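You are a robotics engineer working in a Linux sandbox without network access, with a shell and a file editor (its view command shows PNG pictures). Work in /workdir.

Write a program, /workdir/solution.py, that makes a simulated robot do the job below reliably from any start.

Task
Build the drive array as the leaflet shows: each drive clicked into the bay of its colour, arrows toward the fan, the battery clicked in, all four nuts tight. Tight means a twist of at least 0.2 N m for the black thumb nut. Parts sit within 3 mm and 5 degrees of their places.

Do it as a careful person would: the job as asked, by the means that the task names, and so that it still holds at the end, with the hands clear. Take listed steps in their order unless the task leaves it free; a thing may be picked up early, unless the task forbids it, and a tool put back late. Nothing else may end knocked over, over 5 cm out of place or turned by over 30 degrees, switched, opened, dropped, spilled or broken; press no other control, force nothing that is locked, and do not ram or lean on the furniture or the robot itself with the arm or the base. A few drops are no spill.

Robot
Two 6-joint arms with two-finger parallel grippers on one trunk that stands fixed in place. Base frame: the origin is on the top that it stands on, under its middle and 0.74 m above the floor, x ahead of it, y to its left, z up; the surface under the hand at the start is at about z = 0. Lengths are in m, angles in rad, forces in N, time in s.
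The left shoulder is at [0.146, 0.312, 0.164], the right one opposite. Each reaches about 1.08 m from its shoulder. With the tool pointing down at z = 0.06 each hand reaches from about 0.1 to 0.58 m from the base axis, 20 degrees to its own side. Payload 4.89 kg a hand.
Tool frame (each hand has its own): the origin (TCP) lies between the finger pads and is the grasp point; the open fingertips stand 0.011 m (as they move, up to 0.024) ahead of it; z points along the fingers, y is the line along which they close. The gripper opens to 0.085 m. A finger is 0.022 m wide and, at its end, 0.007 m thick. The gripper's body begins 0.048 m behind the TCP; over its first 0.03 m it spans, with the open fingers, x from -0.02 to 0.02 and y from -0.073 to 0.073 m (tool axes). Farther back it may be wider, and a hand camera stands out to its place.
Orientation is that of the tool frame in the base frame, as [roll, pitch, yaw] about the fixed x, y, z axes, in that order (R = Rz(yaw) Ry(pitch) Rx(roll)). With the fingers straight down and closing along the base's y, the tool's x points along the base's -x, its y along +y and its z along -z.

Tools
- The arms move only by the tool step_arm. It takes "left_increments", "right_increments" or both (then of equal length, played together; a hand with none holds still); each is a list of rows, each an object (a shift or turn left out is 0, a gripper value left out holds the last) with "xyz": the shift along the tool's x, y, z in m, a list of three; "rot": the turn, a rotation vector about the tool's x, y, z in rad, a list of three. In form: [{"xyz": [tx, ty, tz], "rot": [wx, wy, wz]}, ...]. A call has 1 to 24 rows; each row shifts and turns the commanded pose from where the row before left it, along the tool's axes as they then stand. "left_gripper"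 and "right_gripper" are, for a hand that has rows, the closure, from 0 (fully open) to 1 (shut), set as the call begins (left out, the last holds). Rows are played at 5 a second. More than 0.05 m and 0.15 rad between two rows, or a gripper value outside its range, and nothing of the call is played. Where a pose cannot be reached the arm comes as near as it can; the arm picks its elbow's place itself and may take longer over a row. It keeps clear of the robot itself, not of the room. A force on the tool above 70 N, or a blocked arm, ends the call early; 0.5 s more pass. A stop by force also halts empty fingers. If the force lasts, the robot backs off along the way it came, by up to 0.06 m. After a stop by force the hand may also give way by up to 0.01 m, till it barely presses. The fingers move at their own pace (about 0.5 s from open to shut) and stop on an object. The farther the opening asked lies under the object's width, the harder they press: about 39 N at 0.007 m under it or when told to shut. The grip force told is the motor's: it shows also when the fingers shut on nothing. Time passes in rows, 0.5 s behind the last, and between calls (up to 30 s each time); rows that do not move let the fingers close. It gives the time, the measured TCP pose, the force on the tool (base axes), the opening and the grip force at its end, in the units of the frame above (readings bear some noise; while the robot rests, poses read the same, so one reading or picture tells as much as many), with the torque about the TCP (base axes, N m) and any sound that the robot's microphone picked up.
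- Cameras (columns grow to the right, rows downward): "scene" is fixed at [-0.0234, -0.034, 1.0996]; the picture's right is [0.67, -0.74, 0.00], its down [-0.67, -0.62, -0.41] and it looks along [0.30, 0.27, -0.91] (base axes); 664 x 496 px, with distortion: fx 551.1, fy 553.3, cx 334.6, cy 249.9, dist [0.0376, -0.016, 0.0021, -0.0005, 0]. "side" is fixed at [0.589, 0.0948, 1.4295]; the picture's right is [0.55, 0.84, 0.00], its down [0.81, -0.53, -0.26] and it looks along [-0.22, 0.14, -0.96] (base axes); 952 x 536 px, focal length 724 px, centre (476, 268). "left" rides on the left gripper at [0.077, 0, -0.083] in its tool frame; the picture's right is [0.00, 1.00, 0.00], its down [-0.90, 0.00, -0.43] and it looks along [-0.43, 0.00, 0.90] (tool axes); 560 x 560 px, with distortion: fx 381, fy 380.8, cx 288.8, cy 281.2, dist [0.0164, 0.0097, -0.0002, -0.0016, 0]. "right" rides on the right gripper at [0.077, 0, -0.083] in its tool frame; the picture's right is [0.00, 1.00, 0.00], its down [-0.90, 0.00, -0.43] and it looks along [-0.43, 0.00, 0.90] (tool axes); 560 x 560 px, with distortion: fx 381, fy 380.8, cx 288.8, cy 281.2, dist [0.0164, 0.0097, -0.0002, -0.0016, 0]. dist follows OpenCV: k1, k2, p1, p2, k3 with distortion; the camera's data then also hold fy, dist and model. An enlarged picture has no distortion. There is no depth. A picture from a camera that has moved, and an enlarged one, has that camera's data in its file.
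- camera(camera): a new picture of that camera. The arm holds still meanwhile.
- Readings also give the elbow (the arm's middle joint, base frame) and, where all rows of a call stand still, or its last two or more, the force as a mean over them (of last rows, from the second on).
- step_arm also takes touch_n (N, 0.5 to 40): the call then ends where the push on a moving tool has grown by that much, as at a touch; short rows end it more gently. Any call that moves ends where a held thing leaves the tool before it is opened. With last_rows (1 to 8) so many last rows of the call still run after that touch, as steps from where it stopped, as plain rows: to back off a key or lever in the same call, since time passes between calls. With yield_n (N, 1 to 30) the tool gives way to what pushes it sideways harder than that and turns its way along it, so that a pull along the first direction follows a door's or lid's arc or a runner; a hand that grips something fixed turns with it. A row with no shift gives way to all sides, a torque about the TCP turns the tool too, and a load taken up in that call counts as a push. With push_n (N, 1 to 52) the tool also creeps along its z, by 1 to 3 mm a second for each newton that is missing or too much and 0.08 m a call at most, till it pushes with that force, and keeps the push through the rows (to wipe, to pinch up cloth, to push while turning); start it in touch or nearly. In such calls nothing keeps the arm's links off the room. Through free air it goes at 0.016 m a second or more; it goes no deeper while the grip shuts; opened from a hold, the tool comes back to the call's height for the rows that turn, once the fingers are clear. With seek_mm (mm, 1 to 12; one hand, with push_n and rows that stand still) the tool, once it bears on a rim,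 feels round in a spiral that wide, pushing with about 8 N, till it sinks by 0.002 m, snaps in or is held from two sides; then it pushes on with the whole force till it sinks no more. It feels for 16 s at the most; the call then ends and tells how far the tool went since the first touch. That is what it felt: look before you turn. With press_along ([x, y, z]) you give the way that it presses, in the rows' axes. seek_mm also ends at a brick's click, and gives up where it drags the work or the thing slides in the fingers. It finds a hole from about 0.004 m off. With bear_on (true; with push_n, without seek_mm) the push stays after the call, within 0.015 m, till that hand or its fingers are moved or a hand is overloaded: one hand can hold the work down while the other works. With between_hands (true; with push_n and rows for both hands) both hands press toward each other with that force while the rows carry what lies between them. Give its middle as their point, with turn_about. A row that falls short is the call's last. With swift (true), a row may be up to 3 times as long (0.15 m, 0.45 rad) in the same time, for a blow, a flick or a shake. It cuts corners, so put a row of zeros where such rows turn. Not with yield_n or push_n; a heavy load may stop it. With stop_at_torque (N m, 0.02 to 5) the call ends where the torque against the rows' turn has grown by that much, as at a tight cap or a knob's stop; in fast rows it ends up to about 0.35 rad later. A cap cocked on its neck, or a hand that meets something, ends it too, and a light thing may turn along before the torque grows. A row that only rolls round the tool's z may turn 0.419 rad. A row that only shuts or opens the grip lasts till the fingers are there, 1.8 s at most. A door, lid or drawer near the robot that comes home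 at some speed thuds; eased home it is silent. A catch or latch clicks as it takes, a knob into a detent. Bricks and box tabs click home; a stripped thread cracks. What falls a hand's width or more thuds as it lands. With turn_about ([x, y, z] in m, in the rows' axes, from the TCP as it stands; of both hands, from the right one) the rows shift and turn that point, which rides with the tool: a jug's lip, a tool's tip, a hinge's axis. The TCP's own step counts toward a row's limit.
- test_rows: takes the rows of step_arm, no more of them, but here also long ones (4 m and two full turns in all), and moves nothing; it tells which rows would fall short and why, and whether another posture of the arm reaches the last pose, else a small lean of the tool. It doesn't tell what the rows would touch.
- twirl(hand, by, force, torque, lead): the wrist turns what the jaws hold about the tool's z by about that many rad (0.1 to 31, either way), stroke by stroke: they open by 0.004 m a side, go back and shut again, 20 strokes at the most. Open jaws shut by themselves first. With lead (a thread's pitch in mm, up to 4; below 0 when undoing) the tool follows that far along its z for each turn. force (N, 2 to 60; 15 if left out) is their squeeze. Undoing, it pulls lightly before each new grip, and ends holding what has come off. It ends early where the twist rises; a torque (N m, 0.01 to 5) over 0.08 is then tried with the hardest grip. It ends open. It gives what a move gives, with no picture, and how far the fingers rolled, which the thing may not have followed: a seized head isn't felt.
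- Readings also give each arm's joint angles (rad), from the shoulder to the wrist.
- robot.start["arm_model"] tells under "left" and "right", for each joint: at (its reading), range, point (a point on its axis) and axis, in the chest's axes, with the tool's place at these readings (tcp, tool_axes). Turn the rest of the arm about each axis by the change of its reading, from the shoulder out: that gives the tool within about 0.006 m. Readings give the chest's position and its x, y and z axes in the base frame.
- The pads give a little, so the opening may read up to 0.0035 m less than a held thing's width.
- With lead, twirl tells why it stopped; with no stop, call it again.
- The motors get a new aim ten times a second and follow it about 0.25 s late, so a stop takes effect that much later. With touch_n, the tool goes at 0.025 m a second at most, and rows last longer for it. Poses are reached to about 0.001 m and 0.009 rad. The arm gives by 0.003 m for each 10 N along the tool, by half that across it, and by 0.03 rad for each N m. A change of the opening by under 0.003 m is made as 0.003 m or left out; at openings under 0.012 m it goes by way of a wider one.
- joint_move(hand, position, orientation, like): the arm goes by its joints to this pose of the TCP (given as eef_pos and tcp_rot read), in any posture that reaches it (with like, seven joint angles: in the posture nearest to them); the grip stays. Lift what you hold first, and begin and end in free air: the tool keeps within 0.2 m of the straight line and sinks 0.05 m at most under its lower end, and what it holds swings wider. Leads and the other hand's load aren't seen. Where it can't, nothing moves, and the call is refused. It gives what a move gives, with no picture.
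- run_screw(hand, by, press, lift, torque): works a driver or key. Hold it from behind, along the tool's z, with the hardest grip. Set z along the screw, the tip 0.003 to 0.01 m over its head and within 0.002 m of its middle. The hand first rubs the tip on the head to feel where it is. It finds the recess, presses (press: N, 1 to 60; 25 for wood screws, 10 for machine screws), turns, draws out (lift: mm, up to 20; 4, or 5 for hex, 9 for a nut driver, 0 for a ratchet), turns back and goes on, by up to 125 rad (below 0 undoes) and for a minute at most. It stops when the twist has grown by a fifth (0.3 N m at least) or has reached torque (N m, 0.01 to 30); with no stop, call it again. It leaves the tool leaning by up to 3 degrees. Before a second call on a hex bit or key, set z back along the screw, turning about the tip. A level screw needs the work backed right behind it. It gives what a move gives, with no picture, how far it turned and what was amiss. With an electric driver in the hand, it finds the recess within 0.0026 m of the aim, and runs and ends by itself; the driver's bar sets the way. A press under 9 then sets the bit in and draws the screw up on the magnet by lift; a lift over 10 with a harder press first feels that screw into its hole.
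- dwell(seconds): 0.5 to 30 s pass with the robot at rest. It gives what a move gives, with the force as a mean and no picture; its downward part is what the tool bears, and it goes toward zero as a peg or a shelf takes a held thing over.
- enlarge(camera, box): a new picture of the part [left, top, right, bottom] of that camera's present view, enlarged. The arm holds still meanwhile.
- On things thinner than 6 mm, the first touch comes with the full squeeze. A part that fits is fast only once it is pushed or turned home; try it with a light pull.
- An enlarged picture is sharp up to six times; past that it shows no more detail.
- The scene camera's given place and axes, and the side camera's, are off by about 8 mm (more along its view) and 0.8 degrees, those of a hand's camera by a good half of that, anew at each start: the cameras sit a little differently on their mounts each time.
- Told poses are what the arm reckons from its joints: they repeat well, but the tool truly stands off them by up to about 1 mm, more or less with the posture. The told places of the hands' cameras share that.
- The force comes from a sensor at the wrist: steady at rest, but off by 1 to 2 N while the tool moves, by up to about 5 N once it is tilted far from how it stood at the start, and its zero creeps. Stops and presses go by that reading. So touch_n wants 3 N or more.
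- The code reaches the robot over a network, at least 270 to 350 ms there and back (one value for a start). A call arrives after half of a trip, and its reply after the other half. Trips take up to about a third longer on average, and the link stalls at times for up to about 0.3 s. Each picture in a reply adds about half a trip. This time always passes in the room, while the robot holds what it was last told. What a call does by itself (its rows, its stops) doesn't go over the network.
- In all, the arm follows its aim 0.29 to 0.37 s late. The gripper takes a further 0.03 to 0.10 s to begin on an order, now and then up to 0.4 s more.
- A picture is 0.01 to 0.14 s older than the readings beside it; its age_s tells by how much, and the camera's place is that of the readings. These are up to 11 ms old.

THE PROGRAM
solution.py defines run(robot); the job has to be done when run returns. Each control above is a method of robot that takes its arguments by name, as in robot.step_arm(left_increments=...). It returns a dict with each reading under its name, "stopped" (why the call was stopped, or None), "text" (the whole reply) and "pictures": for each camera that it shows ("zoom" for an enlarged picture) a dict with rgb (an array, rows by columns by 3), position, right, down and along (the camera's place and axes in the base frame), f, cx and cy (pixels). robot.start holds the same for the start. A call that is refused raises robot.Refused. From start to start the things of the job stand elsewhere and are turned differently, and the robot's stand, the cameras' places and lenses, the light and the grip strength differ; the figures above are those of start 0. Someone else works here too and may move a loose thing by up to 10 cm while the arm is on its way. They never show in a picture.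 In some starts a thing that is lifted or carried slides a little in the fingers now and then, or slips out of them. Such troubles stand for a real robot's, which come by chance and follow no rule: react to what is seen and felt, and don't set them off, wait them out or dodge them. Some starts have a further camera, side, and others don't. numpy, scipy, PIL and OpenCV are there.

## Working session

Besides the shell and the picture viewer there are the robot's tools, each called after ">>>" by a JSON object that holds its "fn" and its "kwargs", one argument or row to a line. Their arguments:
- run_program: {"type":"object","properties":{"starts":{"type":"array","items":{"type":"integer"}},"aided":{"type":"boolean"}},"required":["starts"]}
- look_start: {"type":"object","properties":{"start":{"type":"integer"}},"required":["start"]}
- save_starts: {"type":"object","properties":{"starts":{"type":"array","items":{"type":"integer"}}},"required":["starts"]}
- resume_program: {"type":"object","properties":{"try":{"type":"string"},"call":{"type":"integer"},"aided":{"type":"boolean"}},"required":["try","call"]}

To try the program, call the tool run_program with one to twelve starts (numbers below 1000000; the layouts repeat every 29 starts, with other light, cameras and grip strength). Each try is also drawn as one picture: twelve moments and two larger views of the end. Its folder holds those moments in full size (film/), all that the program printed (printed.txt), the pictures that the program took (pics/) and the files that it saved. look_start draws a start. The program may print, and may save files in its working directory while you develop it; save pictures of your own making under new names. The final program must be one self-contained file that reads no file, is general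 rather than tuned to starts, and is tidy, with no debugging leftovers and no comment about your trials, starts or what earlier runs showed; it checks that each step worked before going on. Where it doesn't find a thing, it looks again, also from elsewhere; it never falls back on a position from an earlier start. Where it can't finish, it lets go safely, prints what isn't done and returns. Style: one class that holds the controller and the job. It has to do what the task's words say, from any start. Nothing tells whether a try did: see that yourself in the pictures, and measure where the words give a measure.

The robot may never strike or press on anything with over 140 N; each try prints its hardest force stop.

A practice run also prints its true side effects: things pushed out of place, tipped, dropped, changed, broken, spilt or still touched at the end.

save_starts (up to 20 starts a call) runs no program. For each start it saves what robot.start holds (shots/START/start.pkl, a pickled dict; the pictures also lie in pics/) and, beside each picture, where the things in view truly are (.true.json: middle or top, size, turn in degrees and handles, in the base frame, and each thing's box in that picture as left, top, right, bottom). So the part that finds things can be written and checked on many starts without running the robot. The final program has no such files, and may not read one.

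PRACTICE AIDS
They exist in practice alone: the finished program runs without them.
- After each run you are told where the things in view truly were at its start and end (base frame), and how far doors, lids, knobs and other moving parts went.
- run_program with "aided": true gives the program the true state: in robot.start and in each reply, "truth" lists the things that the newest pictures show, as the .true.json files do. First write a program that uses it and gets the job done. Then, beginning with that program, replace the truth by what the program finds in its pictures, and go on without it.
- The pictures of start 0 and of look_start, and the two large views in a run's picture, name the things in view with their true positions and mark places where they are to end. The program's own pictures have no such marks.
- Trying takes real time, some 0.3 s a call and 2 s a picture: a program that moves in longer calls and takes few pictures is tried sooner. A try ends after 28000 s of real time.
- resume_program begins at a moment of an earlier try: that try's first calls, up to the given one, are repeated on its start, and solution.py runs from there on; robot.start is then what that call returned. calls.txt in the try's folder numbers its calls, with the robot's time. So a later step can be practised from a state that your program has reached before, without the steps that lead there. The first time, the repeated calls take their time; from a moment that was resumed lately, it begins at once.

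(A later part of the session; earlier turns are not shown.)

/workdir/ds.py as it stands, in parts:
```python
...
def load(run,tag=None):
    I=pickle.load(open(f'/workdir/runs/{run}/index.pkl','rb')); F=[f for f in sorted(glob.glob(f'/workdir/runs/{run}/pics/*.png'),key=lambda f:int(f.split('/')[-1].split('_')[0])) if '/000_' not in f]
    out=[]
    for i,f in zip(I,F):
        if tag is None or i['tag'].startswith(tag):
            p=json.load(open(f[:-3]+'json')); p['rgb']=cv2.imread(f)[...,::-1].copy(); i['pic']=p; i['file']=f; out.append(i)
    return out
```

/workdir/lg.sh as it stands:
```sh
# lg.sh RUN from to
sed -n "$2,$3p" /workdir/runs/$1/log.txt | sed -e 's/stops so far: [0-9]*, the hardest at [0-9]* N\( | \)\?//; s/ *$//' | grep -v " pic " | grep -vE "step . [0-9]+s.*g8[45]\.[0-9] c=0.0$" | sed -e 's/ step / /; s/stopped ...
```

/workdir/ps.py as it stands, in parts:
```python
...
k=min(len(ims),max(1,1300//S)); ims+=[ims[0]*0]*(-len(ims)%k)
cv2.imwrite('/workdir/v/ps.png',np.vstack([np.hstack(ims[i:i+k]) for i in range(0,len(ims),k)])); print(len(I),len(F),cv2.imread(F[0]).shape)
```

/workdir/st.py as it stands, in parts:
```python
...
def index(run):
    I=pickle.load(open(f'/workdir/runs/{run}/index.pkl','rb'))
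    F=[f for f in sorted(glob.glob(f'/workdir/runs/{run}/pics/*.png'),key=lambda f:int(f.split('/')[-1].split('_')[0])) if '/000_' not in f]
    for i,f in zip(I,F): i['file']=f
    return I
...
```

```bash
cd /workdir; cat src/b_vision.py src/b2_shapes.py
```

```text
# ---------------------------------------------------------------- pictures

def told_pose(picture):
    """The camera's pose as the robot tells it: x to the picture's right, y down, z along the view."""
    axes = np.array([picture['right'], picture['down'], picture['along']]).T
    return pose(picture['position'], Rotation.from_matrix(axes).as_rotvec())


def make_view(picture, correction, balls):
    """An undistorted picture with its camera, its edges, and the pixels that the robot (balls that cover it) leaves clear."""
    smooth = cv2.GaussianBlur(picture['rgb'].astype(np.float32), (0, 0), np.clip(picture['f'] / 1000, 0.7, 1.5))
    view = Record(told=told_pose(picture), camera=told_pose(picture) @ correction, f=picture['f'], rgb=smooth, edges=edge_field(smooth),
                  centre=np.array([picture['cx'], picture['cy']]) - 0.5)
    covered = np.zeros(smooth.shape[:2], np.uint8)
    for pixel, depth, radius in zip(project(view, balls[:, :3]), apply(inverse(view.camera), balls[:, :3])[:, 2], balls[:, 3]):
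        if depth > 1.5 * radius:
            cv2.circle(covered, pixel.round().astype(int).tolist(), int(view.f * radius / depth), 1, -1)
    view.clear = covered == 0
    return view


def brightness(rgb):
    return np.maximum(np.maximum(rgb[..., 0], rgb[..., 1]), rgb[..., 2])


def edge_field(rgb):
    """Squared colour gradients at twice their angle, so that their sign drops out, relative to the brightness around."""
    gx, gy = (cv2.Sobel(rgb, -1, *order, scale=1 / 8) for order in ((1, 0), (0, 1)))
    level = cv2.GaussianBlur(brightness(rgb), (0, 0), 5) + 25
    return np.stack([dot(gx, gx) - dot(gy, gy), 2 * dot(gx, gy)], -1) / level[..., None] ** 2


def project(view, points):
    seen = apply(inverse(view.camera), points)
    return view.f * seen[..., :2] / np.maximum(seen[..., 2:], 1e-3) + view.centre


def on_level(view, pixels, height):
    """Where the rays through pixels meet a level plane."""
    rays = np.concatenate([(pixels - view.centre) / view.f, np.ones_like(pixels[..., :1])], -1) @ view.camera[:3, :3].T
    return view.camera[:3, 3] + rays * (height - view.camera[2, 3]) / rays[..., 2:]


def in_frame(view, pixels, border=3):
    return np.all((pixels > border) & (pixels < np.array(view.rgb.shape[1::-1]) - 1 - border), axis=-1)


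def look_up(image, pixels):
    grid = np.atleast_3d(pixels[None] if pixels.ndim == 2 else pixels).astype(np.float32)
    return cv2.remap(image, grid, None, cv2.INTER_LINEAR).reshape(*pixels.shape[:-1], -1)


def hue_match(rgb, colour):
    """From 0 to 1, how well pixels fit one of the kit's strong colours."""
    hue, saturation, value = np.moveaxis(cv2.cvtColor(np.float32(rgb).reshape(1, -1, 3), cv2.COLOR_RGB2HSV)[0], -1, 0)
    middle, width, least = HUES[colour]
    match = np.clip(1.5 - np.abs((hue - middle + 180) % 360 - 180) / width, 0, 1) * np.clip((saturation - least) / 0.1 + 0.5, 0, 1)
    return (match * (value > 20)).reshape(np.shape(rgb)[:-1])


def label_places():
    return [(colour, np.array([side * LABEL_X, BAYS[colour], 0])) for colour in DRIVES for side in (-1, 1)]


def find_labels(view):
    """The chassis' pose and the pixels of its colour labels, as (pose, {label number: pixel}); None if not seen."""
    blobs, grain = [], (view.camera[2, 3] - DECK) / view.f
    for colour in DRIVES:
        mask = (hue_match(view.rgb, colour) > 0.5).astype(np.uint8)
        for contour in cv2.findContours(mask, cv2.RETR_EXTERNAL, cv2.CHAIN_APPROX_NONE)[0]:
            if len(contour) > 12 and in_frame(view, contour).all():
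                rim = on_level(view, contour[:, 0].astype(float), DECK)[:, :2].astype(np.float32) * 1000
                sides, moments = np.sort(cv2.minAreaRect(rim)[1]), cv2.moments(rim)
                if np.allclose(sides / 1000 + grain, LABEL, rtol=0.2, atol=grain) and moments['m00'] > 0.75 * sides.prod():
                    blobs.append((colour, np.array([moments['m10'], moments['m01'], 0]) / moments['m00'] / 1000 + UP * DECK))
    places = label_places()
    pairs = [(k, spot) for k, (colour, _) in enumerate(places) for seen, spot in blobs if seen == colour]
    best = None, {}
    for (i, a), (j, b) in itertools.combinations(pairs, 2):
        seen, drawn = b - a, places[j][1] - places[i][1]
        if np.linalg.norm(drawn) > 0.06 and abs(np.linalg.norm(seen) / np.linalg.norm(drawn) - 1) < 0.08:
            T = pose((a + b) / 2) @ spin(np.arctan2(*seen[1::-1]) - np.arctan2(*drawn[1::-1])) @ pose(-(places[i][1] + places[j][1]) / 2)
            found = {k: project(view, spot) for k, spot in pairs if np.linalg.norm(apply(T, places[k][1]) - spot) < 0.006}
            if len(found) > len(best[1]):
                best = T, found
    return best if len(best[1]) >= 5 else None


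def fit_mount(views):
    """The error in the camera's told place, and the chassis' pose, from several views of the labels."""
    sightings = [(view, *found) for view in views if (found := find_labels(view))]
    if len(sightings) < 3:
        return None
    first, places = sightings[0][1], np.array([place for _, place in label_places()])

    def misfit(x):
        correction, chassis = pose(x[:3], x[3:6]), shifted(first @ spin(x[9]), x[6:9])
        rows = [x[:6] / [0.02, 0.02, 0.02, 0.03, 0.03, 0.03], [x[8] / 0.003]]
        for view, _, found in sightings:
            seen = apply(inverse(view.told @ correction) @ chassis, places[list(found)])
            rows.append(((seen[:, :2] - (np.array(list(found.values())) - view.centre) / view.f * seen[:, 2:]) * 1000).ravel())
        return np.concatenate(rows)

    fit = least_squares(misfit, np.zeros(10), x_scale=0.001, loss='soft_l1', f_scale=0.5)
    return pose(fit.x[:3], fit.x[3:6]), shifted(first @ spin(fit.x[9]), fit.x[6:9]), np.median(np.abs(fit.fun[7:])) / 1000


# ---------------------------------------------------------------- shapes, and fitting them to edges in pictures

def ring(diameter, count=24):
    angles = (np.arange(count) + 0.5) * 2 * np.pi / count
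    return np.stack([np.cos(angles), np.sin(angles)], 1) * diameter / 2


def oblong(width, length):
    return np.array([(1, 1), (-1, 1), (-1, -1), (1, -1)]) * (width / 2, length / 2)


def sides_of(outline, height):
    """Starts, ends and outward normals of the sides of a level outline."""
    starts = np.c_[outline, np.full(len(outline), height)]
    ends = np.roll(starts, -1, 0)
    return starts, ends, unit(np.cross(ends - starts, UP))


def edge(start, end, first, second, chamfer=0.0, smooth=False):
    """Rows of samples along an edge: point, direction, the normals of its two faces, chamfer, smoothness."""
    length = np.linalg.norm(end - start)
    count = max(1, round(np.sqrt(length / 0.0008) - 1.2))
    return [np.r_[start + (end - start) * (k + 0.5) / count, (end - start) / length, first, second, chamfer, smooth]
            for k in range(count)]


def mark(outline, height, normal=UP):
    """The edges of a print or a hole on a level face."""
    return [row for start, end, _ in zip(*sides_of(outline, height)) for row in edge(start, end, normal, normal)], []


def prism(outline, low, high, chamfer=0.0):
    """The edges of an upright prism, and the planes that bound it."""
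    starts, ends, normals = sides_of(outline, low)
    lift, rows = UP * (high - low), []
    for start, end, normal, before in zip(starts, ends, normals, np.roll(normals, 1, 0)):
        rows += edge(start, end, normal, -UP, chamfer) + edge(start + lift, end + lift, normal, UP, chamfer)
        rows += edge(start, start + lift, normal, before, chamfer, len(outline) > 4)
    return rows, [np.r_[np.c_[normals, dot(normals, starts)], [(0, 0, 1, high), (0, 0, -1, -low)]]]


def shape(*pieces):
    return Record(edges=np.array([row for rows, _ in pieces for row in rows]), solids=[solid for _, solids in pieces for solid in solids])


def arrows():
    return [np.array([(0, -0.0048), (0.0076, 0.0046), (-0.0076, 0.0046)]) + (x, 0) for x in (-0.0227, 0, 0.0227)]


def make_shapes():
    shapes = {}
    for kind in BAYS:
        width, thickness, height = SIZES[kind]
        prints = [mark(arrow, height / 2) for arrow in arrows() if kind in DRIVES]
        shapes[kind] = shape(prism(oblong(width, thickness), -height / 2, height / 2, 0.0013), *prints)
    for kind, body in (('sleeve', [prism(ring(0.016), -0.043, 0.043)]),
                       ('nut', [prism(ring(0.027, 12), -0.004, 0.008), prism(ring(0.0144, 12), -0.008, -0.004)])):
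        shapes[kind] = shape(*body, *(mark(ring(0.007, 12), end * SIZES[kind][2] / 2, end * UP) for end in (-1, 1)))
    holes = [mark(ring(0.008, 12) + post, 0.0015) for post in POSTS]
    shapes['plate'] = shape(prism(oblong(*SIZES['plate'][:2]), -0.0015, 0.0015), *holes,
                            prism(oblong(*HANDLE[:2]), HANDLE_TOP - HANDLE[2] - 0.0015, HANDLE_TOP - 0.0015, 0.0032))
    slots = [mark(oblong(*np.add(SIZES[kind][:2], 0.0016)) + (0, y), 0) for kind, y in BAYS.items()]
    labels = [mark(oblong(*LABEL) + place[:2], 0) for _, place in label_places()]
    posts = [piece for post in POSTS for piece in (prism(ring(0.006, 16) + post, 0, POST_TOP - 0.001), mark(ring(0.0043, 12) + post, POST_TOP))]
    shapes['chassis'] = shape(*slots, *labels, *posts, mark(oblong(*CHASSIS[:2]), 0))
    shapes['post'] = shape(prism(ring(0.006, 16), -0.011, -0.001), mark(ring(0.0043, 12), 0))
    return shapes


def box_solid(T, size):
    normals = np.r_[T[:3, :3].T, -T[:3, :3].T]
    return np.c_[normals, normals @ T[:3, 3] + np.tile(size, 2) / 2]


def hidden(points, eye, solids):
    """Which points are hidden from the eye by convex solids, each given as rows of (normal, offset)."""
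    if not len(solids) or not len(points):
        return np.zeros(len(points), bool)
    planes, firsts = np.concatenate(solids), np.cumsum([0] + [len(solid) for solid in solids[:-1]])
    rate, room = (eye - points) @ planes[:, :3].T + 1e-12, planes[:, 3] - points @ planes[:, :3].T
    enter = np.maximum.reduceat(np.where(rate < 0, room / rate, 0), firsts, axis=1)
    leave = np.minimum.reduceat(np.where(rate > 0, room / rate, 1), firsts, axis=1)
    return np.any(np.maximum(enter, 0) < leave, axis=1)


def in_sight(view, points, solids):
    """Which points are in the picture, and hidden neither by the robot nor by the solids."""
    pixels = project(view, points)
    seen = in_frame(view, pixels)
    seen[seen] = view.clear[tuple(pixels[seen, ::-1].round().astype(int).T)]
    seen[seen] = ~hidden(points[seen], view.camera[:3, 3], solids)
    return seen


def visible_edges(view, form, T, solids):
    """Points, directions and weights of the edge samples of a shape at pose T that a view shows."""
    point, along, first, second = np.split(form.edges[:, :12], 4, axis=1)
    chamfer, smooth = form.edges[:, 12:13], form.edges[:, 13] > 0
    eye = apply(inverse(T), view.camera[:3, 3])
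    ray = unit(eye - point)
    facing = np.stack([dot(first, ray), dot(second, ray)])
    outline = facing.min(0) <= 0
    inward = np.where(outline[:, None], np.where((np.abs(facing[0]) < np.abs(facing[1]))[:, None], second, first), (first + second) / 2)
    point = point - chamfer * inward
    seen = (facing.max(0) > 0) & (outline | ~smooth) & (np.abs(dot(along, ray)) < 0.998)
    seen[seen] = ~hidden(point[seen], eye, [solid - (0, 0, 0, 0.0012) for solid in form.solids])
    seen[seen] = in_sight(view, apply(T, point[seen]), solids)
    return point[seen], along[seen], np.where(outline | (chamfer[:, 0] == 0), 1, 0.3)[seen]


def nearby_edges(view, form, T, solids, reach):
    """For each visible sample: how a move of the shape shifts it across its edge, and the picture's edges within reach."""
    point, along, weight = visible_edges(view, form, T, solids)
    if len(point) < 3:
        return None
    M = inverse(view.camera) @ T
    seen = apply(M, point)
    plane = unit(np.cross(seen, along @ M[:3, :3].T))
    across, grain = unit(plane[:, :2]), seen[:, 2] * np.linalg.norm(plane[:, :2], axis=1) / view.f
    steps = np.arange(-(half := min(int(reach / grain.min()) + 3, 70)), half + 1.0)
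    found = look_up(view.edges, project(view, apply(T, point))[:, None] + steps[:, None] * across[:, None])
    x, y = across.T[..., None]
    strength = np.sqrt(np.maximum(found[..., 0] * (x * x - y * y) + found[..., 1] * 2 * x * y, 0))
    before, peak, after = strength[:, :-2], strength[:, 1:-1], strength[:, 2:]
    place = steps[1:-1] + np.clip((after - before) / (2 * (2 * peak - before - after) + 1e-9), -0.5, 0.5)
    normal = plane @ M[:3, :3]
    return Record(motion=np.c_[normal, np.cross(point, normal)], weight=weight, grain=grain[:, None], offset=place * grain[:, None],
                  trust=((peak > before) & (peak >= after)) * peak ** 2 / (peak ** 2 + FAINT ** 2), contrast=peak)


def fit_shape(views, form, start, give, solids=(), reach=0.003):
    """The pose near the start at which a shape's edges lie on those in the views; give is how freely it moves, in its own axes."""
    T, stiffness = start, np.diag(1 / np.array(give) ** 2)
    for widths in np.geomspace(reach, 0.0003, 12).reshape(3, 4):
        sights = [sight for view in views if (sight := nearby_edges(view, form, T, solids, 2.5 * widths[0]))]
        moved, move = np.concatenate(step_between(start, T)), np.zeros(6)
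        for width in widths:
            matrix, vector = stiffness.copy(), -stiffness @ moved
            for sight in sights:
                spread = np.maximum(width, 0.7 * sight.grain)
                pull = sight.trust * sight.contrast ** 0.5 * np.exp(-0.5 * ((sight.offset - (sight.motion @ move)[:, None]) / spread) ** 2)
                total = pull.sum(1) + 1e-9
                weighted = sight.motion.T * sight.weight * total / (total + 0.05) / spread[:, 0] ** 2 / 4
                matrix += weighted @ sight.motion
                vector += weighted @ (dot(pull, sight.offset) / total)
            move = np.linalg.solve(matrix, vector)
        T = T @ pose(move[:3], move[3:])
    return T


def support(views, form, T, solids=()):
    """From 0 to 1, how much of what should be seen of a shape's edges the views do show."""
    shown = due = 0
    for view in views:
        if sight := nearby_edges(view, form, T, solids, 0.001):
            near = np.exp(-0.5 * (sight.offset / np.maximum(0.0005, 0.8 * sight.grain)) ** 2)
            shown, due = shown + sight.weight @ (sight.trust * near).max(1), due + sight.weight.sum()
    return shown / (due + 5)


def best_fit(views, form, starts, give, solids=(), reach=0.003):
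    """The best supported of the fits from several starts, as (support, pose)."""
    fits = [fit_shape(views, form, start, give, solids, reach) for start in starts]
    scores = [support(views, form, T, solids) for T in fits]
    return max(scores), fits[np.argmax(scores)]


SHAPES = make_shapes()
```

```bash
cd /workdir; cat src/b3_search.py
```

```text
# ---------------------------------------------------------------- searching the table for parts

def likeness(rgb, kind):
    """From 0 to 1, how well pixels fit a part's colour."""
    if kind in HUES:
        return hue_match(rgb, kind)
    top = brightness(rgb)
    return np.clip((0.4 - (top + brightness(-rgb)) / (top + 30)) / 0.2, 0, 1)


def from_above(views, area, height):
    """The views laid onto a level plane over the area (corner, corner), each with the mask of what it covers."""
    grid = np.array([[CELL, 0, area[0][0]], [0, CELL, area[0][1]], [0, 0, height], [0, 0, 1]])
    extent = ((area[1] - area[0]) / CELL).astype(int).tolist()
    for view in views:
        lens = np.array([[view.f, 0, view.centre[0]], [0, view.f, view.centre[1]], [0, 0, 1]])
        warp = lens @ (inverse(view.camera) @ grid)[:3]
        rgb, clear = (cv2.warpPerspective(image, warp, extent, flags=cv2.INTER_LINEAR | cv2.WARP_INVERSE_MAP)
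                      for image in (view.rgb, view.clear.astype(np.float32)))
        yield rgb, cv2.erode(np.uint8(clear > 0.99), np.ones((3, 3))).astype(np.float32)


def stamp(outline, yaw):
    """Kernels for an outline, given in cells: two for its edges at twice their angle, and one for its inside."""
    starts, ends, normals = (apply(spin(yaw), rows)[:, :2] for rows in sides_of(outline, 0))
    half = int(np.abs(starts).max()) + 2
    kernels = np.zeros((3, 2 * half + 1, 2 * half + 1), np.float32)
    corners = np.round((np.array([starts, ends]) + half) * 16).astype(np.int32)
    for start, end, (x, y) in zip(*corners.tolist(), normals):
        weight = 1 / len(outline) / max(np.abs(np.subtract(end, start)).max() / 16, 1)
        for kernel, value in zip(kernels, (x * x - y * y, 2 * x * y)):
            cv2.line(kernel, start, end, float(value * weight), shift=4)
    cv2.fillConvexPoly(kernels[2], corners[0], 1, shift=4)
    kernels[2] /= kernels[2].sum()
    return kernels


def peaks(score, cell, count):
    """Rows and columns of a map's highest separate peaks."""
    tops = np.argwhere((score == ndimage.maximum_filter(score, int(0.014 / cell) * 2 + 1)) & (score > 0.05))
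    return sorted(map(tuple, tops), key=lambda top: -score[top])[:count]


def outline_guesses(views, area, kind, stance, floor, count):
    """Poses at which the top of a part, resting so on a floor of that height, matches the views: (score, pose)."""
    width, length, height = np.abs(stance[:3, :3] @ SIZES[kind])
    circle = kind in ROUND and slant(stance) < 0.1
    edges = colour = cover = 0
    for rgb, seen in from_above(views, area, floor + height):
        field = edge_field(rgb)
        edges += field * (seen / (np.hypot(field[..., 0], field[..., 1]) + 4 * FAINT ** 2))[..., None]
        colour, cover = colour + likeness(rgb, kind) * seen, cover + seen
    skip = int(np.sqrt(max(width, length) / 0.012))
    layers = [cv2.GaussianBlur(layer / (cover + 0.7), (0, 0), 0.7 * skip)[::skip, ::skip] for layer in (edges[..., 0], edges[..., 1], colour)]
    outline = (ring(width, 12) if circle else oblong(width, length)) / (CELL * skip)
    yaws, scores = [0] if circle else np.arange(36) * np.pi / 36, []
    for yaw in yaws:
        square, diagonal, inside = (cv2.filter2D(layer, -1, kernel, borderType=cv2.BORDER_CONSTANT) for layer, kernel in zip(layers, stamp(outline, yaw)))
        scores.append((square + diagonal) * (0.1 + inside))
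    score, turn = np.max(scores, 0), np.argmax(scores, 0)
    return [(score[top], pose((*(area[0] + np.flip(top) * CELL * skip), floor + height / 2)) @ spin(yaws[turn[top]]) @ stance)
            for top in peaks(score, CELL * skip, count)]


def dark_spots(views, area, floor, count):
    """Places where most views show a nut-sized dark spot on lighter ground: (score, pose)."""
    darkness = cover = 0
    for rgb, seen in from_above(views, area, floor + 0.012):
        light = np.log(cv2.GaussianBlur(brightness(rgb), (0, 0), 0.003 / CELL) + 10)
        around = np.sort([np.roll(light, shift, (0, 1)) for shift in np.round(ring(0.046, 12) / CELL).astype(int)], axis=0)[2]
        seen = cv2.erode(seen, np.ones((15, 15)))
        darkness, cover = darkness + np.clip(around - light, -0.2, 0.8) * likeness(rgb, 'nut') * seen, cover + seen
    score = cv2.GaussianBlur(darkness / (cover + 0.7), (0, 0), 2)
    return [(score[top], pose((*(area[0] + np.flip(top) * CELL), floor + 0.008))) for top in peaks(score, CELL, count)]


def distinct(found, spacing):
    """The best of scored poses, with those left out that lie close to a better one."""
    kept = []
    for score, T in sorted(found, key=lambda item: -item[0]):
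        if all(np.linalg.norm(T[:3, 3] - other[:3, 3]) > spacing for _, other in kept):
            kept.append((score, T))
    return kept


def face_points(kind, T, axis, sign, spans):
    """A grid of points on one face of a part; spans are shares of the half size along the face's two axes."""
    grid = np.insert(np.array(list(itertools.product(*spans))), axis, sign, axis=1)
    return apply(T, grid * SIZES[kind] / 2)


def seen_mean(views, points, solids, measure):
    """The mean of a measure of (view, pixels) over the points that are in sight."""
    values = [measure(view, project(view, points[seen])) for view in views if (seen := in_sight(view, points, solids)).any()]
    return np.concatenate(values).mean() if values else 0


def colour_fits(views, kind, T, solids):
    axis = np.argmax(np.abs(T[2, :3]))
    points = face_points(kind, T, axis, np.sign(T[2, axis]), [np.linspace(-1, 1, 6) * (0.6 if kind in ROUND else 0.88)] * 2)
    return seen_mean(views, points, solids, lambda view, pixels: likeness(look_up(view.rgb, pixels), kind)) > 0.3


def right_way(views, kind, T, solids):
    """Tells a part's top from its foot, which is bare of print, and which way a drive's arrows point."""
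    if kind in BAYS and slant(T) > 0.6:
        band = 1 - np.linspace(0.005, 0.024, 12) / (SIZES[kind][2] / 2)
        busy = [sum(seen_mean([view for view in views if side * apply(inverse(T), view.camera[:3, 3])[1] > 0.05],
                              face_points(kind, T, 1, side, [np.linspace(-0.7, 0.7, 20), end * band]), solids,
                              lambda view, pixels: np.linalg.norm(look_up(view.edges, pixels), axis=-1) ** 0.5) for side in (-1, 1))
                for end in (1, -1)]
        T = T @ lean(np.pi * np.argmax(busy))
    elif kind != 'nut' and T[2, 2] < 0:
        T = T @ lean(np.pi)
    return max((T, T @ spin(np.pi)), key=lambda T: support(views, SHAPES[kind], T, solids)) if kind in DRIVES else T


def shows_hole(views, T):
    """1 if the views show the hole of a nut at T, -1 if they show a plain face in its stead, 0 if they show neither end."""
    contrasts = []
    for view, end in itertools.product(views, (-1, 1)):
        if end * unit(apply(inverse(T), view.camera[:3, 3]))[2] > 0.3:
            circles = np.array([apply(T, sides_of(ring(diameter), end * SIZES['nut'][2] / 2)[0]) for diameter in (0.003, 0.011)])
            contrasts.append(np.ptp(np.log(np.median(brightness(look_up(view.rgb, project(view, circles))), axis=1) + 5)))
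    return np.sign(np.mean(contrasts) - 0.1) if contrasts else 0


def fit_nut(views, guess, solids):
    """The pose, whichever way it lies, of a nut near the guess: (support, pose)."""
    form, give = SHAPES['nut'], (0.006, 0.006, 0.006, 0.3, 0.3, 0.3)
    turns = [spin(2 * np.pi * k / count) @ lean(tilt) for tilt, count in ((0, 1), (0.4, 6), (0.9, 8), (1.57, 10), (2.3, 6), (np.pi, 1))
             for k in range(count)]
    starts = [pose(guess[:3, 3] + UP * height) @ turn @ pose((0, 0, -0.002)) @ spin(twist)
              for turn in turns for height, twist in ((-0.002, 0), (0.006, 0.26))]
    fits = sorted((best_fit(views, form, [start], give, solids, 0.005) for start in starts), key=lambda fit: -fit[0])
    flip = pose((0, 0, 0.004)) @ lean(np.pi)
    starts = [T @ way @ spin(twist) for _, T in fits[:4] for way in (np.eye(4), flip) for twist in (0, 0.17, 0.35)]
    score, T = best_fit(views, form, starts, give, solids, 0.002)
    return score + 0.1 * shows_hole(views, T), T


def nut_guesses(views, area, floors, count):
    """Likely places of nuts on floors of these heights: (score, pose)."""
    rounds = [(score * 1.5, T) for floor in floors for score, T in outline_guesses(views, area, 'nut', np.eye(4), floor, count)]
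    return distinct(rounds + dark_spots(views, area, np.mean(floors), count), 0.018)[:count]


def find_parts(views, area, kind, solids, anyhow):
    """Parts of a kind in the area, as (support, pose), the best first: those that stand on the table or the board, or those that lie anyhow."""
    stances, floors, tries, loose = [np.eye(4)], (0, BOARD_TOP), 3, 0.02
    if anyhow:
        stances += lying(kind)[:2]
        floors, tries, loose = (0, BOARD_TOP, 0.02, 0.032, DECK, 0.06) + (0.09, 0.13, DECK + POST_TOP) * (kind == 'plate'), 25, 0.15
    chance, found = np.random.default_rng(0), []
    for stance in stances:
        count = 6 if kind == 'sleeve' else 3
        guesses = [guess for floor in floors for guess in outline_guesses(views, area, kind, stance, floor, count)]
        for _, guess in distinct(guesses, 0.012)[:count + anyhow]:
            top = pose(guess[:3, 3] + UP * np.abs(stance[2, :3] @ SIZES[kind]) / 2)
            close = sorted(views, key=lambda view: np.linalg.norm(view.camera[:3, 3] - top[:3, 3]) + 9 * ~in_sight(view, top[None, :3, 3], solids)[0])[:4]
            starts = [top @ pose(chance.normal(0, 0.001 + 0.015 * loose, 3), chance.normal(0, (loose, loose, 0.03))) @ inverse(top) @ guess
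                      for _ in range(tries)]
            give = (0.005, 0.005, 0.005, 1.5 * loose, 1.5 * loose, 0.2)
            T = right_way(close, kind, best_fit(close, SHAPES[kind], [guess] + starts, give, solids, 0.005)[1], solids)
            score, T = best_fit(close, SHAPES[kind], [T], give, solids, 0.002)
            if colour_fits(close, kind, T, solids):
                found.append((score, T))
    return distinct(found, 0.015 if kind == 'sleeve' else 0.03)
```

```bash
cd /workdir; cat > ms.py <<'EOF'
# ms.py run:n run:n ... -> v/ps.png (pictures of several runs)
import sys,pickle,glob,cv2,numpy as np
ims=[]; S=int(sys.argv[1][1:]) if sys.argv[1][0]=='s' else 420
for a in [a for a in sys.argv[1:] if a[0]!='s']:
    run,n=a.split(':'); run=run.replace('_','_start'); I=pickle.load(open(f'/workdir/runs/{run}/index.pkl','rb'))
    F=[f for f in sorted(glob.glob(f'/workdir/runs/{run}/pics/*.png'),key=lambda f:int(f.split('/')[-1].split('_')[0])) if '/000_' not in f]
    M={i['n']:f for i,f in zip(I,F)}; n=min(M,key=lambda m:abs(m-int(n)))
    im=cv2.imread(M[n]); im=(255*(im/255.)**0.7).astype(np.uint8); im=cv2.resize(im,(S,S),interpolation=cv2.INTER_AREA); cv2.putText(im,a.split(':')[0][4:]+':%d'%n,(4,18),0,.6,(0,255,255),2); ims.append(im)
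k=min(len(ims),max(1,1300//S)); ims+=[ims[0]*0]*(-len(ims)%k)
cv2.imwrite('/workdir/v/ps.png',np.vstack([np.hstack(ims[i:i+k]) for i in range(0,len(ims),k)]))
EOF
grep -E "pic recover" runs/016_start104/log.txt | cut -c1-60 | tr '\n' ';'; python ms.py 016_82:203 016_83:152 016_85:156 016_86:296 016_91:276 016_95:404 016_97:309 016_104:350 016_87:142
```

```text
(no output)
```

View /workdir/v/ps.png

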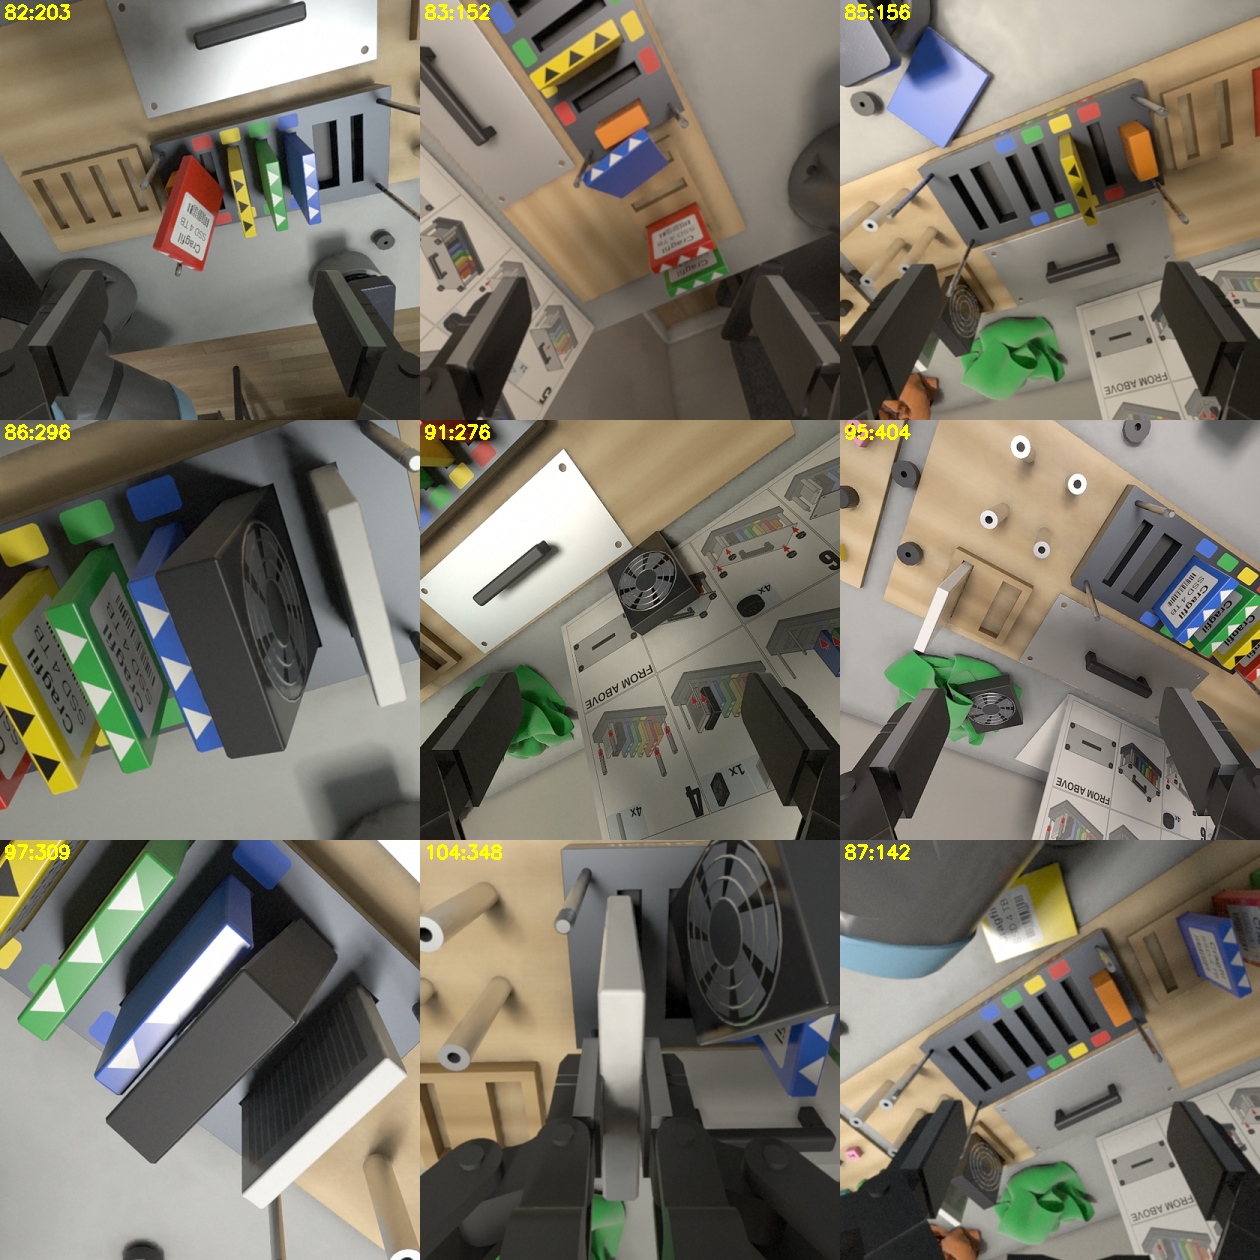

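```bash
cd /workdir; for f in $(grep -l "slipped" runs/01[0-6]*/log.txt); do echo "== $f"; for n in $(grep -n "PRINT.*slipped" $f | cut -d: -f1); do sed -n "$((n-2)),$((n))p" $f | sed 's/stops so far.*N//' | cut -c1-210; sed -n "$n,\$p" $f | grep -m1 SIGHT | cut -c1-120; done; done
```

```text
== runs/010_start0/log.txt
952 step L 2004s [369.8 -98.8 68.4] [-10.5 -28.4 -114.3] F [2.5 1.2 0.1] g26.9  
954 step L 2008s [428.1 179.2 71.8] [-0.4 -44.7 -90.0] F [3.9 3.1 -0.2] g0.0   | stopped in row 11 (left hand): the held thing left the tool; the commanded pose is now the measured one
PRINT nut: it slipped out of the fingers
SIGHT nut 0.67 [444.9 90.3 17.0] y0.0 t0.0; 0.43 [363.9 135.3 8.0] y0.0 t0.0
== runs/013_start29/log.txt
582 step L 1531s [424.5 296.1 71.4] [2.9 30.1 93.4] F [2.0 -0.4 -0.4] g24.8 touch_n=15 
584 step L 1537s [429.2 344.7 91.4] [-0.6 -60.1 90.7] F [-2.9 0.1 -0.1] g0.0  stopped in row 20 (left hand): the held thing left the tool; the commanded pose is now the measured one
PRINT nut: it slipped out of the fingers
SIGHT nut 0.76 [402.7 359.6 17.0] y0.0 t0.0
== runs/013_start35/log.txt
334 step R 584s [261.3 -100.8 132.5] [-0.1 -0.1 -111.9] F [0.0 -0.5 -0.2] g15.0 touch_n=15 
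336 step R 586s [261.1 -100.8 231.9] [0.0 0.0 -111.9] F [-0.7 -1.0 0.4] g0.0  stopped in row 4 (right hand): the held thing left the tool; the commanded pose is now the measured one
PRINT sleeve: it slipped out of the fingers
SIGHT sleeve 0.75 [260.7 -154.1 51.4] y1.6 t0.1; 0.47 [292.8 -168.3 18.7] y168.2 t84.8
== runs/015_start68/log.txt
95 step L 145s [494.1 483.6 117.0] [0.7 -0.1 -97.0] F [0.0 -0.3 -1.1] g20.0 touch_n=15 
97 step L 148s [443.8 441.1 181.3] [0.5 0.0 -67.5] F [0.3 0.1 0.3] g0.0  stopped in row 5 (left hand): the held thing left the tool; the commanded pose is now the measured one
PRINT battery: it slipped out of the fingers
SIGHT battery 0.80 [475.0 465.5 44.2] y95.7 t0.4
== runs/015_start70/log.txt
343 step R 609s [379.0 90.3 52.9] [0.1 0.0 -89.9] F [-1.1 -0.6 0.8] g16.0 c=1.0 
344 step R 611s [378.9 90.2 87.6] [0.3 0.0 -89.8] F [0.2 0.2 0.0] g0.0 touch_n=15 stopped in row 5 (right hand): the held thing left the tool; the commanded pose is now the measured one
PRINT plate: it slipped out of the fingers
SIGHT plate 0.81 [378.5 89.7 10.4] y-0.2 t0.1
366 step R 646s [378.4 88.1 87.3] [-0.6 1.1 -90.4] F [-0.2 0.1 -4.5] g16.0 touch_n=15 
368 step R 648s [377.7 88.7 214.9] [-0.4 1.2 -90.4] F [0.1 -0.1 -0.1] g0.0  stopped in row 4 (right hand): the held thing left the tool; the commanded pose is now the measured one
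PRINT plate: it slipped out of the fingers
SIGHT plate 0.81 [380.5 88.4 10.8] y-0.4 t0.0
== runs/016_start107/log.txt
95 step L 160s [376.5 495.1 117.0] [-0.0 -0.3 -69.6] F [0.0 0.1 -2.0] g20.0 touch_n=15 
97 step L 163s [344.8 428.5 230.7] [0.1 0.1 -41.1] F [0.4 0.2 -0.9] g0.0  heard: thud | stopped in row 9 (left hand): the held thing left the tool; the commanded pose is now the measured one
PRINT battery: it slipped out of the fingers
SIGHT battery 0.84 [362.1 457.9 43.5] y126.1 t0.4
== runs/016_start82/log.txt
402 step R 751s [56.8 129.6 103.8] [-0.1 -0.5 -134.9] F [-0.1 -0.2 0.6] g25.2 c=1.0 
403 step R 753s [56.5 129.1 138.5] [-0.1 -0.5 -134.9] F [0.2 0.3 -0.5] g0.0 touch_n=15 stopped in row 5 (right hand): the held thing left the tool; the commanded pose is now the measured one
PRINT fan: it slipped out of the fingers
SIGHT fan 0.76 [17.7 172.5 11.6] y-128.3 t90.1
== runs/016_start95/log.txt
287 step L 561s [377.9 328.9 113.7] [0.5 -0.6 -180.0] F [-0.4 -0.6 1.4] g12.9 c=1.0 
288 step L 563s [377.4 328.7 148.4] [0.6 -0.5 -180.0] F [-0.7 0.1 0.0] g0.0 touch_n=15 stopped in row 5 (left hand): the held thing left the tool; the commanded pose is now the measured one
PRINT blue: it slipped out of the fingers
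SIGHT blue 0.81 [377.8 329.0 60.5] y179.9 t0.2
```

```bash
cd /workdir; grep -E "^(WAY|INSPECT|PRINT|SIGHT|INHAND|DROP)|fit take" runs/016_start87/log.txt | awk '/DROP/{f=1} f' | sed -n 7,40p | cut -c1-170; echo; n=$(grep -n "DROP battery" runs/016_start104/log.txt | cut -d: -f1); bash lg.sh 016_start104 $n $((n+400)) 170 | awk '/install battery/{f=1} f' | head -42
```

```text
WAY left cost 0.85 gap 25 grip [6.7 0.0 51.7] y0.0 t30.0 take [297.8 539.1 114.0] y0.6 t29.9 put [284.6 247.3 122.7] y-0.0 t30.0
  fit take green green 0.82 [289.3 540.6 61.1] y0.1 t1.5 from first start [-1.8 0.3 -1.2]
INHAND [-21.4 -0.5 49.1] y180.0 t149.7 moved [-1.4 -0.5 1.0]
INSPECT True [160.3 308.1 10.4] y166.9 t91.0
WAY None
WAY left cost 1.59 gap 85 grip [-0.0 -15.2 55.2] y90.0 t45.0 take [146.4 254.4 24.6] y-97.4 t46.3 put [427.7 463.9 118.2] y90.0 t45.0
  fit take yellow yellow 0.86 [160.8 308.2 9.8] y166.7 t91.3 from first start [0.5 0.1 -0.7]
INHAND [27.0 0.2 50.5] y-89.8 t135.3 moved [-1.2 0.2 0.7]
INSPECT True [427.4 432.1 14.0] y-0.7 t90.5
WAY None
WAY None
WAY left cost 0.35 gap 85 grip [-0.0 -14.5 0.0] y-90.0 t90.0 take [427.5 432.2 28.5] y-90.7 t0.8 put [427.7 479.1 32.0] y90.0 t0.0
  fit take yellow yellow 0.78 [427.0 432.7 14.0] y-0.7 t90.6 from first start [-0.4 0.6 0.0]
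INHAND [0.3 -1.0 14.2] y90.1 t90.7 moved [0.3 -1.0 -0.3]
INSPECT True [426.4 480.1 14.0] y0.1 t90.2
WAY None
WAY None
WAY left cost 0.34 gap 85 grip [-0.0 -14.5 -0.0] y-90.0 t90.0 take [426.4 480.1 28.5] y90.1 t0.3 put [427.7 479.1 32.0] y-90.0 t0.0
  fit take yellow yellow 0.28 [430.7 480.1 16.6] y0.3 t90.2 from first start [4.3 0.0 2.6]
PRINT yellow: it is not where it was
SIGHT yellow 0.72 [435.4 526.1 15.0] y175.6 t89.4
INSPECT True [435.5 526.6 14.1] y175.5 t90.0
WAY None
WAY None
WAY left cost 0.32 gap 85 grip [0.0 14.5 -0.0] y90.0 t90.0 take [435.6 526.6 28.6] y85.5 t0.5 put [427.7 439.1 32.0] y-90.0 t0.0
  fit take yellow yellow 0.88 [435.4 526.3 14.5] y175.4 t90.1 from first start [-0.1 -0.3 0.4]
INHAND [-0.6 -0.9 15.3] y90.0 t90.9 moved [-0.6 -0.9 0.8]
INSPECT True [428.5 439.8 14.4] y-0.2 t90.5
WAY None
WAY None
WAY left cost 0.33 gap 85 grip [-0.0 -14.5 0.0] y-90.0 t90.0 take [428.6 439.9 28.9] y-90.2 t0.6 put [427.7 479.1 32.0] y90.0 t0.0
  fit take yellow yellow 0.78 [428.6 440.1 13.7] y-0.2 t90.9 from first start [0.1 0.3 -0.7]
INHAND [0.0 -0.8 13.9] y90.1 t90.6 moved [0.0 -0.8 -0.6]
INSPECT True [427.1 480.7 13.9] y0.5 t90.2

===== install battery [280.0 252.0 68.9] y-0.1 t3.3
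WAY left cost 0.05 gap 32 grip [-0.0 0.0 37.3] y0.0 t0.0 take [282.1 252.5 106.2] y-0.1 t3.3 put [277.6 250.4 92.3] y-0.1 t0.0
182 L 316s [282.4 250.9 156.5] [0.3 -3.2 179.6] F [-0.0 1.0 -0.3] g32.4 c=0.62
  fit take battery battery 0.83 [279.2 251.6 69.2] y0.2 t3.6 d [-0.8 -0.4 0.3]
184 L 318s [280.8 253.4 141.9] [0.8 -3.1 -179.9] F [-0.1 0.1 -0.1] g32.4
185 L 320s [282.8 253.6 142.0] [1.3 -3.8 -179.9] F [-0.4 0.3 -0.0] g32.4
186 L 321s [282.1 253.5 140.9] [1.8 -3.7 -179.9] F [-0.3 0.6 0.0] g32.4
187 L 324s [281.5 253.4 106.0] [1.8 -3.8 -179.9] F [0.1 0.1 0.4] g32.4 touch_n=5
188 L 326s [281.5 253.3 106.0] [1.9 -3.7 -179.9] F [-0.1 -0.3 0.4] g19.9 c=1.0
189 L 328s [281.4 252.5 99.6] [1.9 -3.6 180.0] F [1.1 -0.8 0.2] g19.9 touch_n=30 r6 TOUCH
190 L 330s [281.1 252.8 100.5] [2.1 -3.5 180.0] F [1.6 -2.9 -3.7] g19.9
191 L 333s [281.9 253.1 101.9] [1.7 -3.8 -179.9] F [0.2 0.2 -0.2] g27.1 c=0.68
192 L 335s [281.6 252.6 161.7] [1.7 -3.7 -179.9] F [-0.6 0.2 0.6] g27.1
  fit track_chassis chassis 0.86 [277.2 140.4 44.6] y0.0 t0.1 d [-0.3 0.0 -0.4]
  fit offset battery battery 0.78 [279.1 251.8 67.4] y-0.1 t2.2 d [1.9 1.4 12.4]
OFFSET [1.9 1.4 12.4] y-0.1 t2.2
194 L 337s [281.6 252.5 159.6] [1.7 -3.8 -179.9] F [0.1 0.3 0.1] g0.0 c=1.0
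195 L 342s [282.3 252.3 124.4] [1.9 -3.7 -180.0] F [-6.0 -1.2 26.7] g0.0 touch_n=32
196 L 344s [281.2 252.5 165.7] [1.9 -3.7 -180.0] F [-0.5 0.5 0.4] g31.9 c=0.62
  fit track_chassis chassis 0.84 [277.4 140.5 44.5] y0.0 t0.1 d [0.1 0.1 -0.5]
  fit offset battery battery 0.77 [279.5 251.6 64.4] y0.0 t1.8 d [2.2 1.1 9.4]
OFFSET [2.2 1.1 9.4] y0.0 t1.8
198 L 346s [281.9 251.4 155.8] [1.9 -3.7 -180.0] F [0.1 0.5 -0.1] g0.0 c=1.0
199 L 350s [282.5 252.0 124.3] [1.9 -3.7 -180.0] F [0.6 0.5 1.8] g0.0 touch_n=32 r16 TOUCH
200 L 352s [282.4 252.1 174.4] [1.9 -3.7 -180.0] F [-0.7 0.6 0.1] g31.9 c=0.62
  fit track_chassis chassis 0.86 [277.5 140.4 44.6] y0.0 t0.1 d [0.1 -0.1 -0.4]
  fit offset battery battery 0.79 [279.9 251.4 64.7] y-0.0 t1.6 d [2.5 1.0 9.7]
OFFSET [2.5 1.0 9.7] y-0.1 t1.6
PRINT battery: it does not sit in its place
===== recover battery [279.9 251.4 64.7] y-0.0 t1.6
202 L 354s [283.1 252.9 214.0] [1.9 -3.7 -180.0] F [-0.4 0.7 0.0] g31.9
===== inspect battery [279.9 251.4 64.7] y-0.0 t1.6
INSPECT True [279.6 251.6 63.5] y0.2 t4.0
===== install battery [279.6 251.6 63.5] y0.2 t4.0
WAY left cost 0.05 gap 32 grip [-0.0 0.0 37.3] y0.0 t0.0 take [282.0 252.6 100.7] y0.2 t4.0 put [277.4 250.4 92.3] y0.0 t0.0
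215 L 376s [283.5 252.6 150.9] [1.1 -3.8 179.4] F [-0.3 0.3 -0.0] g32.4 c=0.62
  fit take battery battery 0.84 [279.3 251.4 63.9] y-0.2 t4.2 d [-0.3 -0.2 0.4]
217 L 378s [281.3 252.9 135.5] [1.5 -3.2 179.9] F [0.2 0.2 -0.3] g32.4
218 L 380s [281.1 254.1 136.5] [2.0 -3.1 179.9] F [-0.3 0.2 -0.2] g32.4
219 L 382s [282.3 254.4 136.6] [2.2 -4.0 179.8] F [-0.4 0.3 0.0] g32.4
220 L 384s [282.1 253.5 101.6] [2.2 -4.0 179.8] F [0.0 0.8 0.1] g32.4 touch_n=5
221 L 386s [282.1 253.2 101.7] [2.3 -4.4 179.8] F [-0.8 -0.7 0.4] g19.9 c=1.0
```

```bash
cd /workdir; n=$(grep -n "DROP battery" runs/016_start104/log.txt | cut -d: -f1); bash lg.sh 016_start104 $n $((n+600)) 150 | awk '/install battery/{f++} f>1' | grep -E "OFFSET|snap|PRINT|=====|touch_n=3[02]" | head -32; grep -nE "pic .*(measure|inspect)" runs/016_start87/log.txt | sed -n 4,12p | cut -c1-70 | tr '\n' ';'; n=$(grep -n "INHAND \[27.0" runs/016_start87/log.txt | cut -d: -f1); bash lg.sh 016_start87 $((n-8)) $((n+6)) 150
```

```text
===== install battery [279.6 251.6 63.5] y0.2 t4.0
222 L 388s [282.6 252.8 96.8] [2.3 -4.1 179.8] F [2.8 -0.7 -4.0] g19.9 touch_n=30 r5 TOUCH
OFFSET [1.9 1.5 9.2] y0.0 t2.1
228 L 401s [282.5 252.6 123.2] [2.5 -3.9 180.0] F [-6.3 0.5 25.6] g0.0 touch_n=32
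OFFSET [1.9 1.7 8.7] y-0.0 t2.7
232 L 410s [282.4 251.6 123.6] [2.7 -4.1 -179.9] F [-8.2 0.0 29.5] g0.0 touch_n=32
OFFSET [1.9 1.5 9.3] y-0.0 t2.4
PRINT battery: it does not sit in its place
===== recover battery [279.0 252.3 64.3] y0.0 t2.4
===== inspect battery [279.0 252.3 64.3] y0.0 t2.4
===== install battery [279.2 252.3 62.4] y0.0 t4.0
254 L 446s [280.9 253.6 94.8] [3.6 -2.8 -180.0] F [2.6 -1.7 -1.4] g19.9 touch_n=30 r6 TOUCH
OFFSET [1.7 1.5 7.9] y-0.1 t2.4
260 L 458s [281.1 251.5 123.3] [3.8 -3.2 180.0] F [-7.9 -2.0 30.5] g0.0 touch_n=32 r17 TOUCH
OFFSET [1.8 1.6 8.2] y-0.0 t2.5
264 L 466s [281.0 250.9 122.9] [3.8 -3.2 180.0] F [0.1 0.4 1.0] g0.0 touch_n=32 r16 TOUCH
OFFSET [2.1 1.4 8.0] y-0.1 t2.5
PRINT battery: it does not sit in its place
===== recover battery [279.0 252.1 63.0] y0.1 t2.5
===== inspect battery [279.0 252.1 63.0] y0.1 t2.5
===== install battery [278.7 252.2 61.9] y0.0 t3.9
286 L 503s [280.0 252.6 90.9] [2.4 -3.1 -179.9] F [1.0 -2.6 -12.6] g19.9 touch_n=30 heard: snap | r6 TOUCH
OFFSET [1.6 1.0 1.1] y-0.0 t1.5
===== install red [288.4 399.9 61.2] y-0.1 t0.3
306 L 538s [278.4 214.5 125.0] [0.3 -8.8 -179.9] F [-7.8 2.4 29.4] g12.7 touch_n=30 heard: snap | r9 TOUCH
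OFFSET [-0.5 -0.5 0.2] y-0.1 t0.6
===== install fan [424.1 -55.1 57.5] y-0.1 t0.4
PRINT fan: TEST DROP
===== recover fan [277.1 69.8 212.7] y-0.9 t0.7
===== install filter [423.6 -115.3 62.4] y0.1 t0.4
OFFSET [1.2 -0.5 -0.8] y-0.0 t0.7
===== inspect fan [550.8 169.5 32.5] y176.8 t88.9
156:158 pic enter blue/measure [102, 157, 498, 553];183:179 pic enter green/measure [112, 193, 479, 560];221:210 pic turn_up yellow/set_down/measure [125, 71, 492, 438];252:238 pic turn_up yellow/set_down/measure [79, 81, 557, 560];310:291 pic turn_up yellow/set_down/measure [78, 79, 559, 560];341:319 pic turn_up yellow/set_down/measure [79, 80, 558, 560];371:346 pic turn_up yellow/set_down/measure [79, 80, 558, 560];403:375 pic turn_up yellow/set_down/measure [79, 82, 557, 560];434:403 pic turn_up yellow/set_down/measure [79, 80, 558, 560];203 L 372s [143.0 255.7 58.5] [-9.0 -45.9 82.5] F [0.8 1.0 2.7] g85.2
204 L 374s [146.2 256.3 23.7] [-9.0 -45.9 82.5] F [0.8 1.2 2.6] g85.2 touch_n=5
205 L 377s [146.0 256.0 23.8] [-8.9 -45.9 82.5] F [0.8 0.9 3.0] g76.1 c=1.0
206 L 379s [146.9 255.8 59.0] [-8.9 -46.1 82.4] F [0.9 0.6 1.1] g76.1 touch_n=15
208 L 388s [384.4 355.5 294.8] [-34.7 26.7 -152.5] F [0.5 1.0 1.8] g76.1
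209 L 392s [428.6 466.2 149.8] [-1.1 45.0 -90.5] F [0.7 0.9 2.4] g76.1
  fit measure yellow 0.70 [426.9 482.1 94.7] y0.3 t1.2 d [-0.3 1.2 -3.4]
INHAND [27.0 0.2 50.5] y-89.8 t135.3 moved [-1.2 0.2 0.7]
211 L 395s [428.3 464.2 128.1] [-0.4 44.9 -89.9] F [0.8 1.1 2.6] g76.1
212 L 397s [428.4 464.4 115.6] [-0.2 45.0 -89.8] F [0.4 1.4 4.2] g76.1 touch_n=3.5 r7 TOUCH
213 L 399s [428.5 465.3 115.5] [-0.3 44.5 -89.9] F [0.6 1.1 3.4] g83.3 c=0.02
214 L 401s [428.5 465.3 165.3] [-0.3 44.5 -89.9] F [0.4 0.8 3.6] g83.3
===== inspect yellow [427.9 481.0 60.8] y0.3 t0.6
216 L 404s [433.8 460.9 263.9] [-0.7 3.2 -79.1] F [-0.1 -0.6 0.5] g83.3 c=0.0
```

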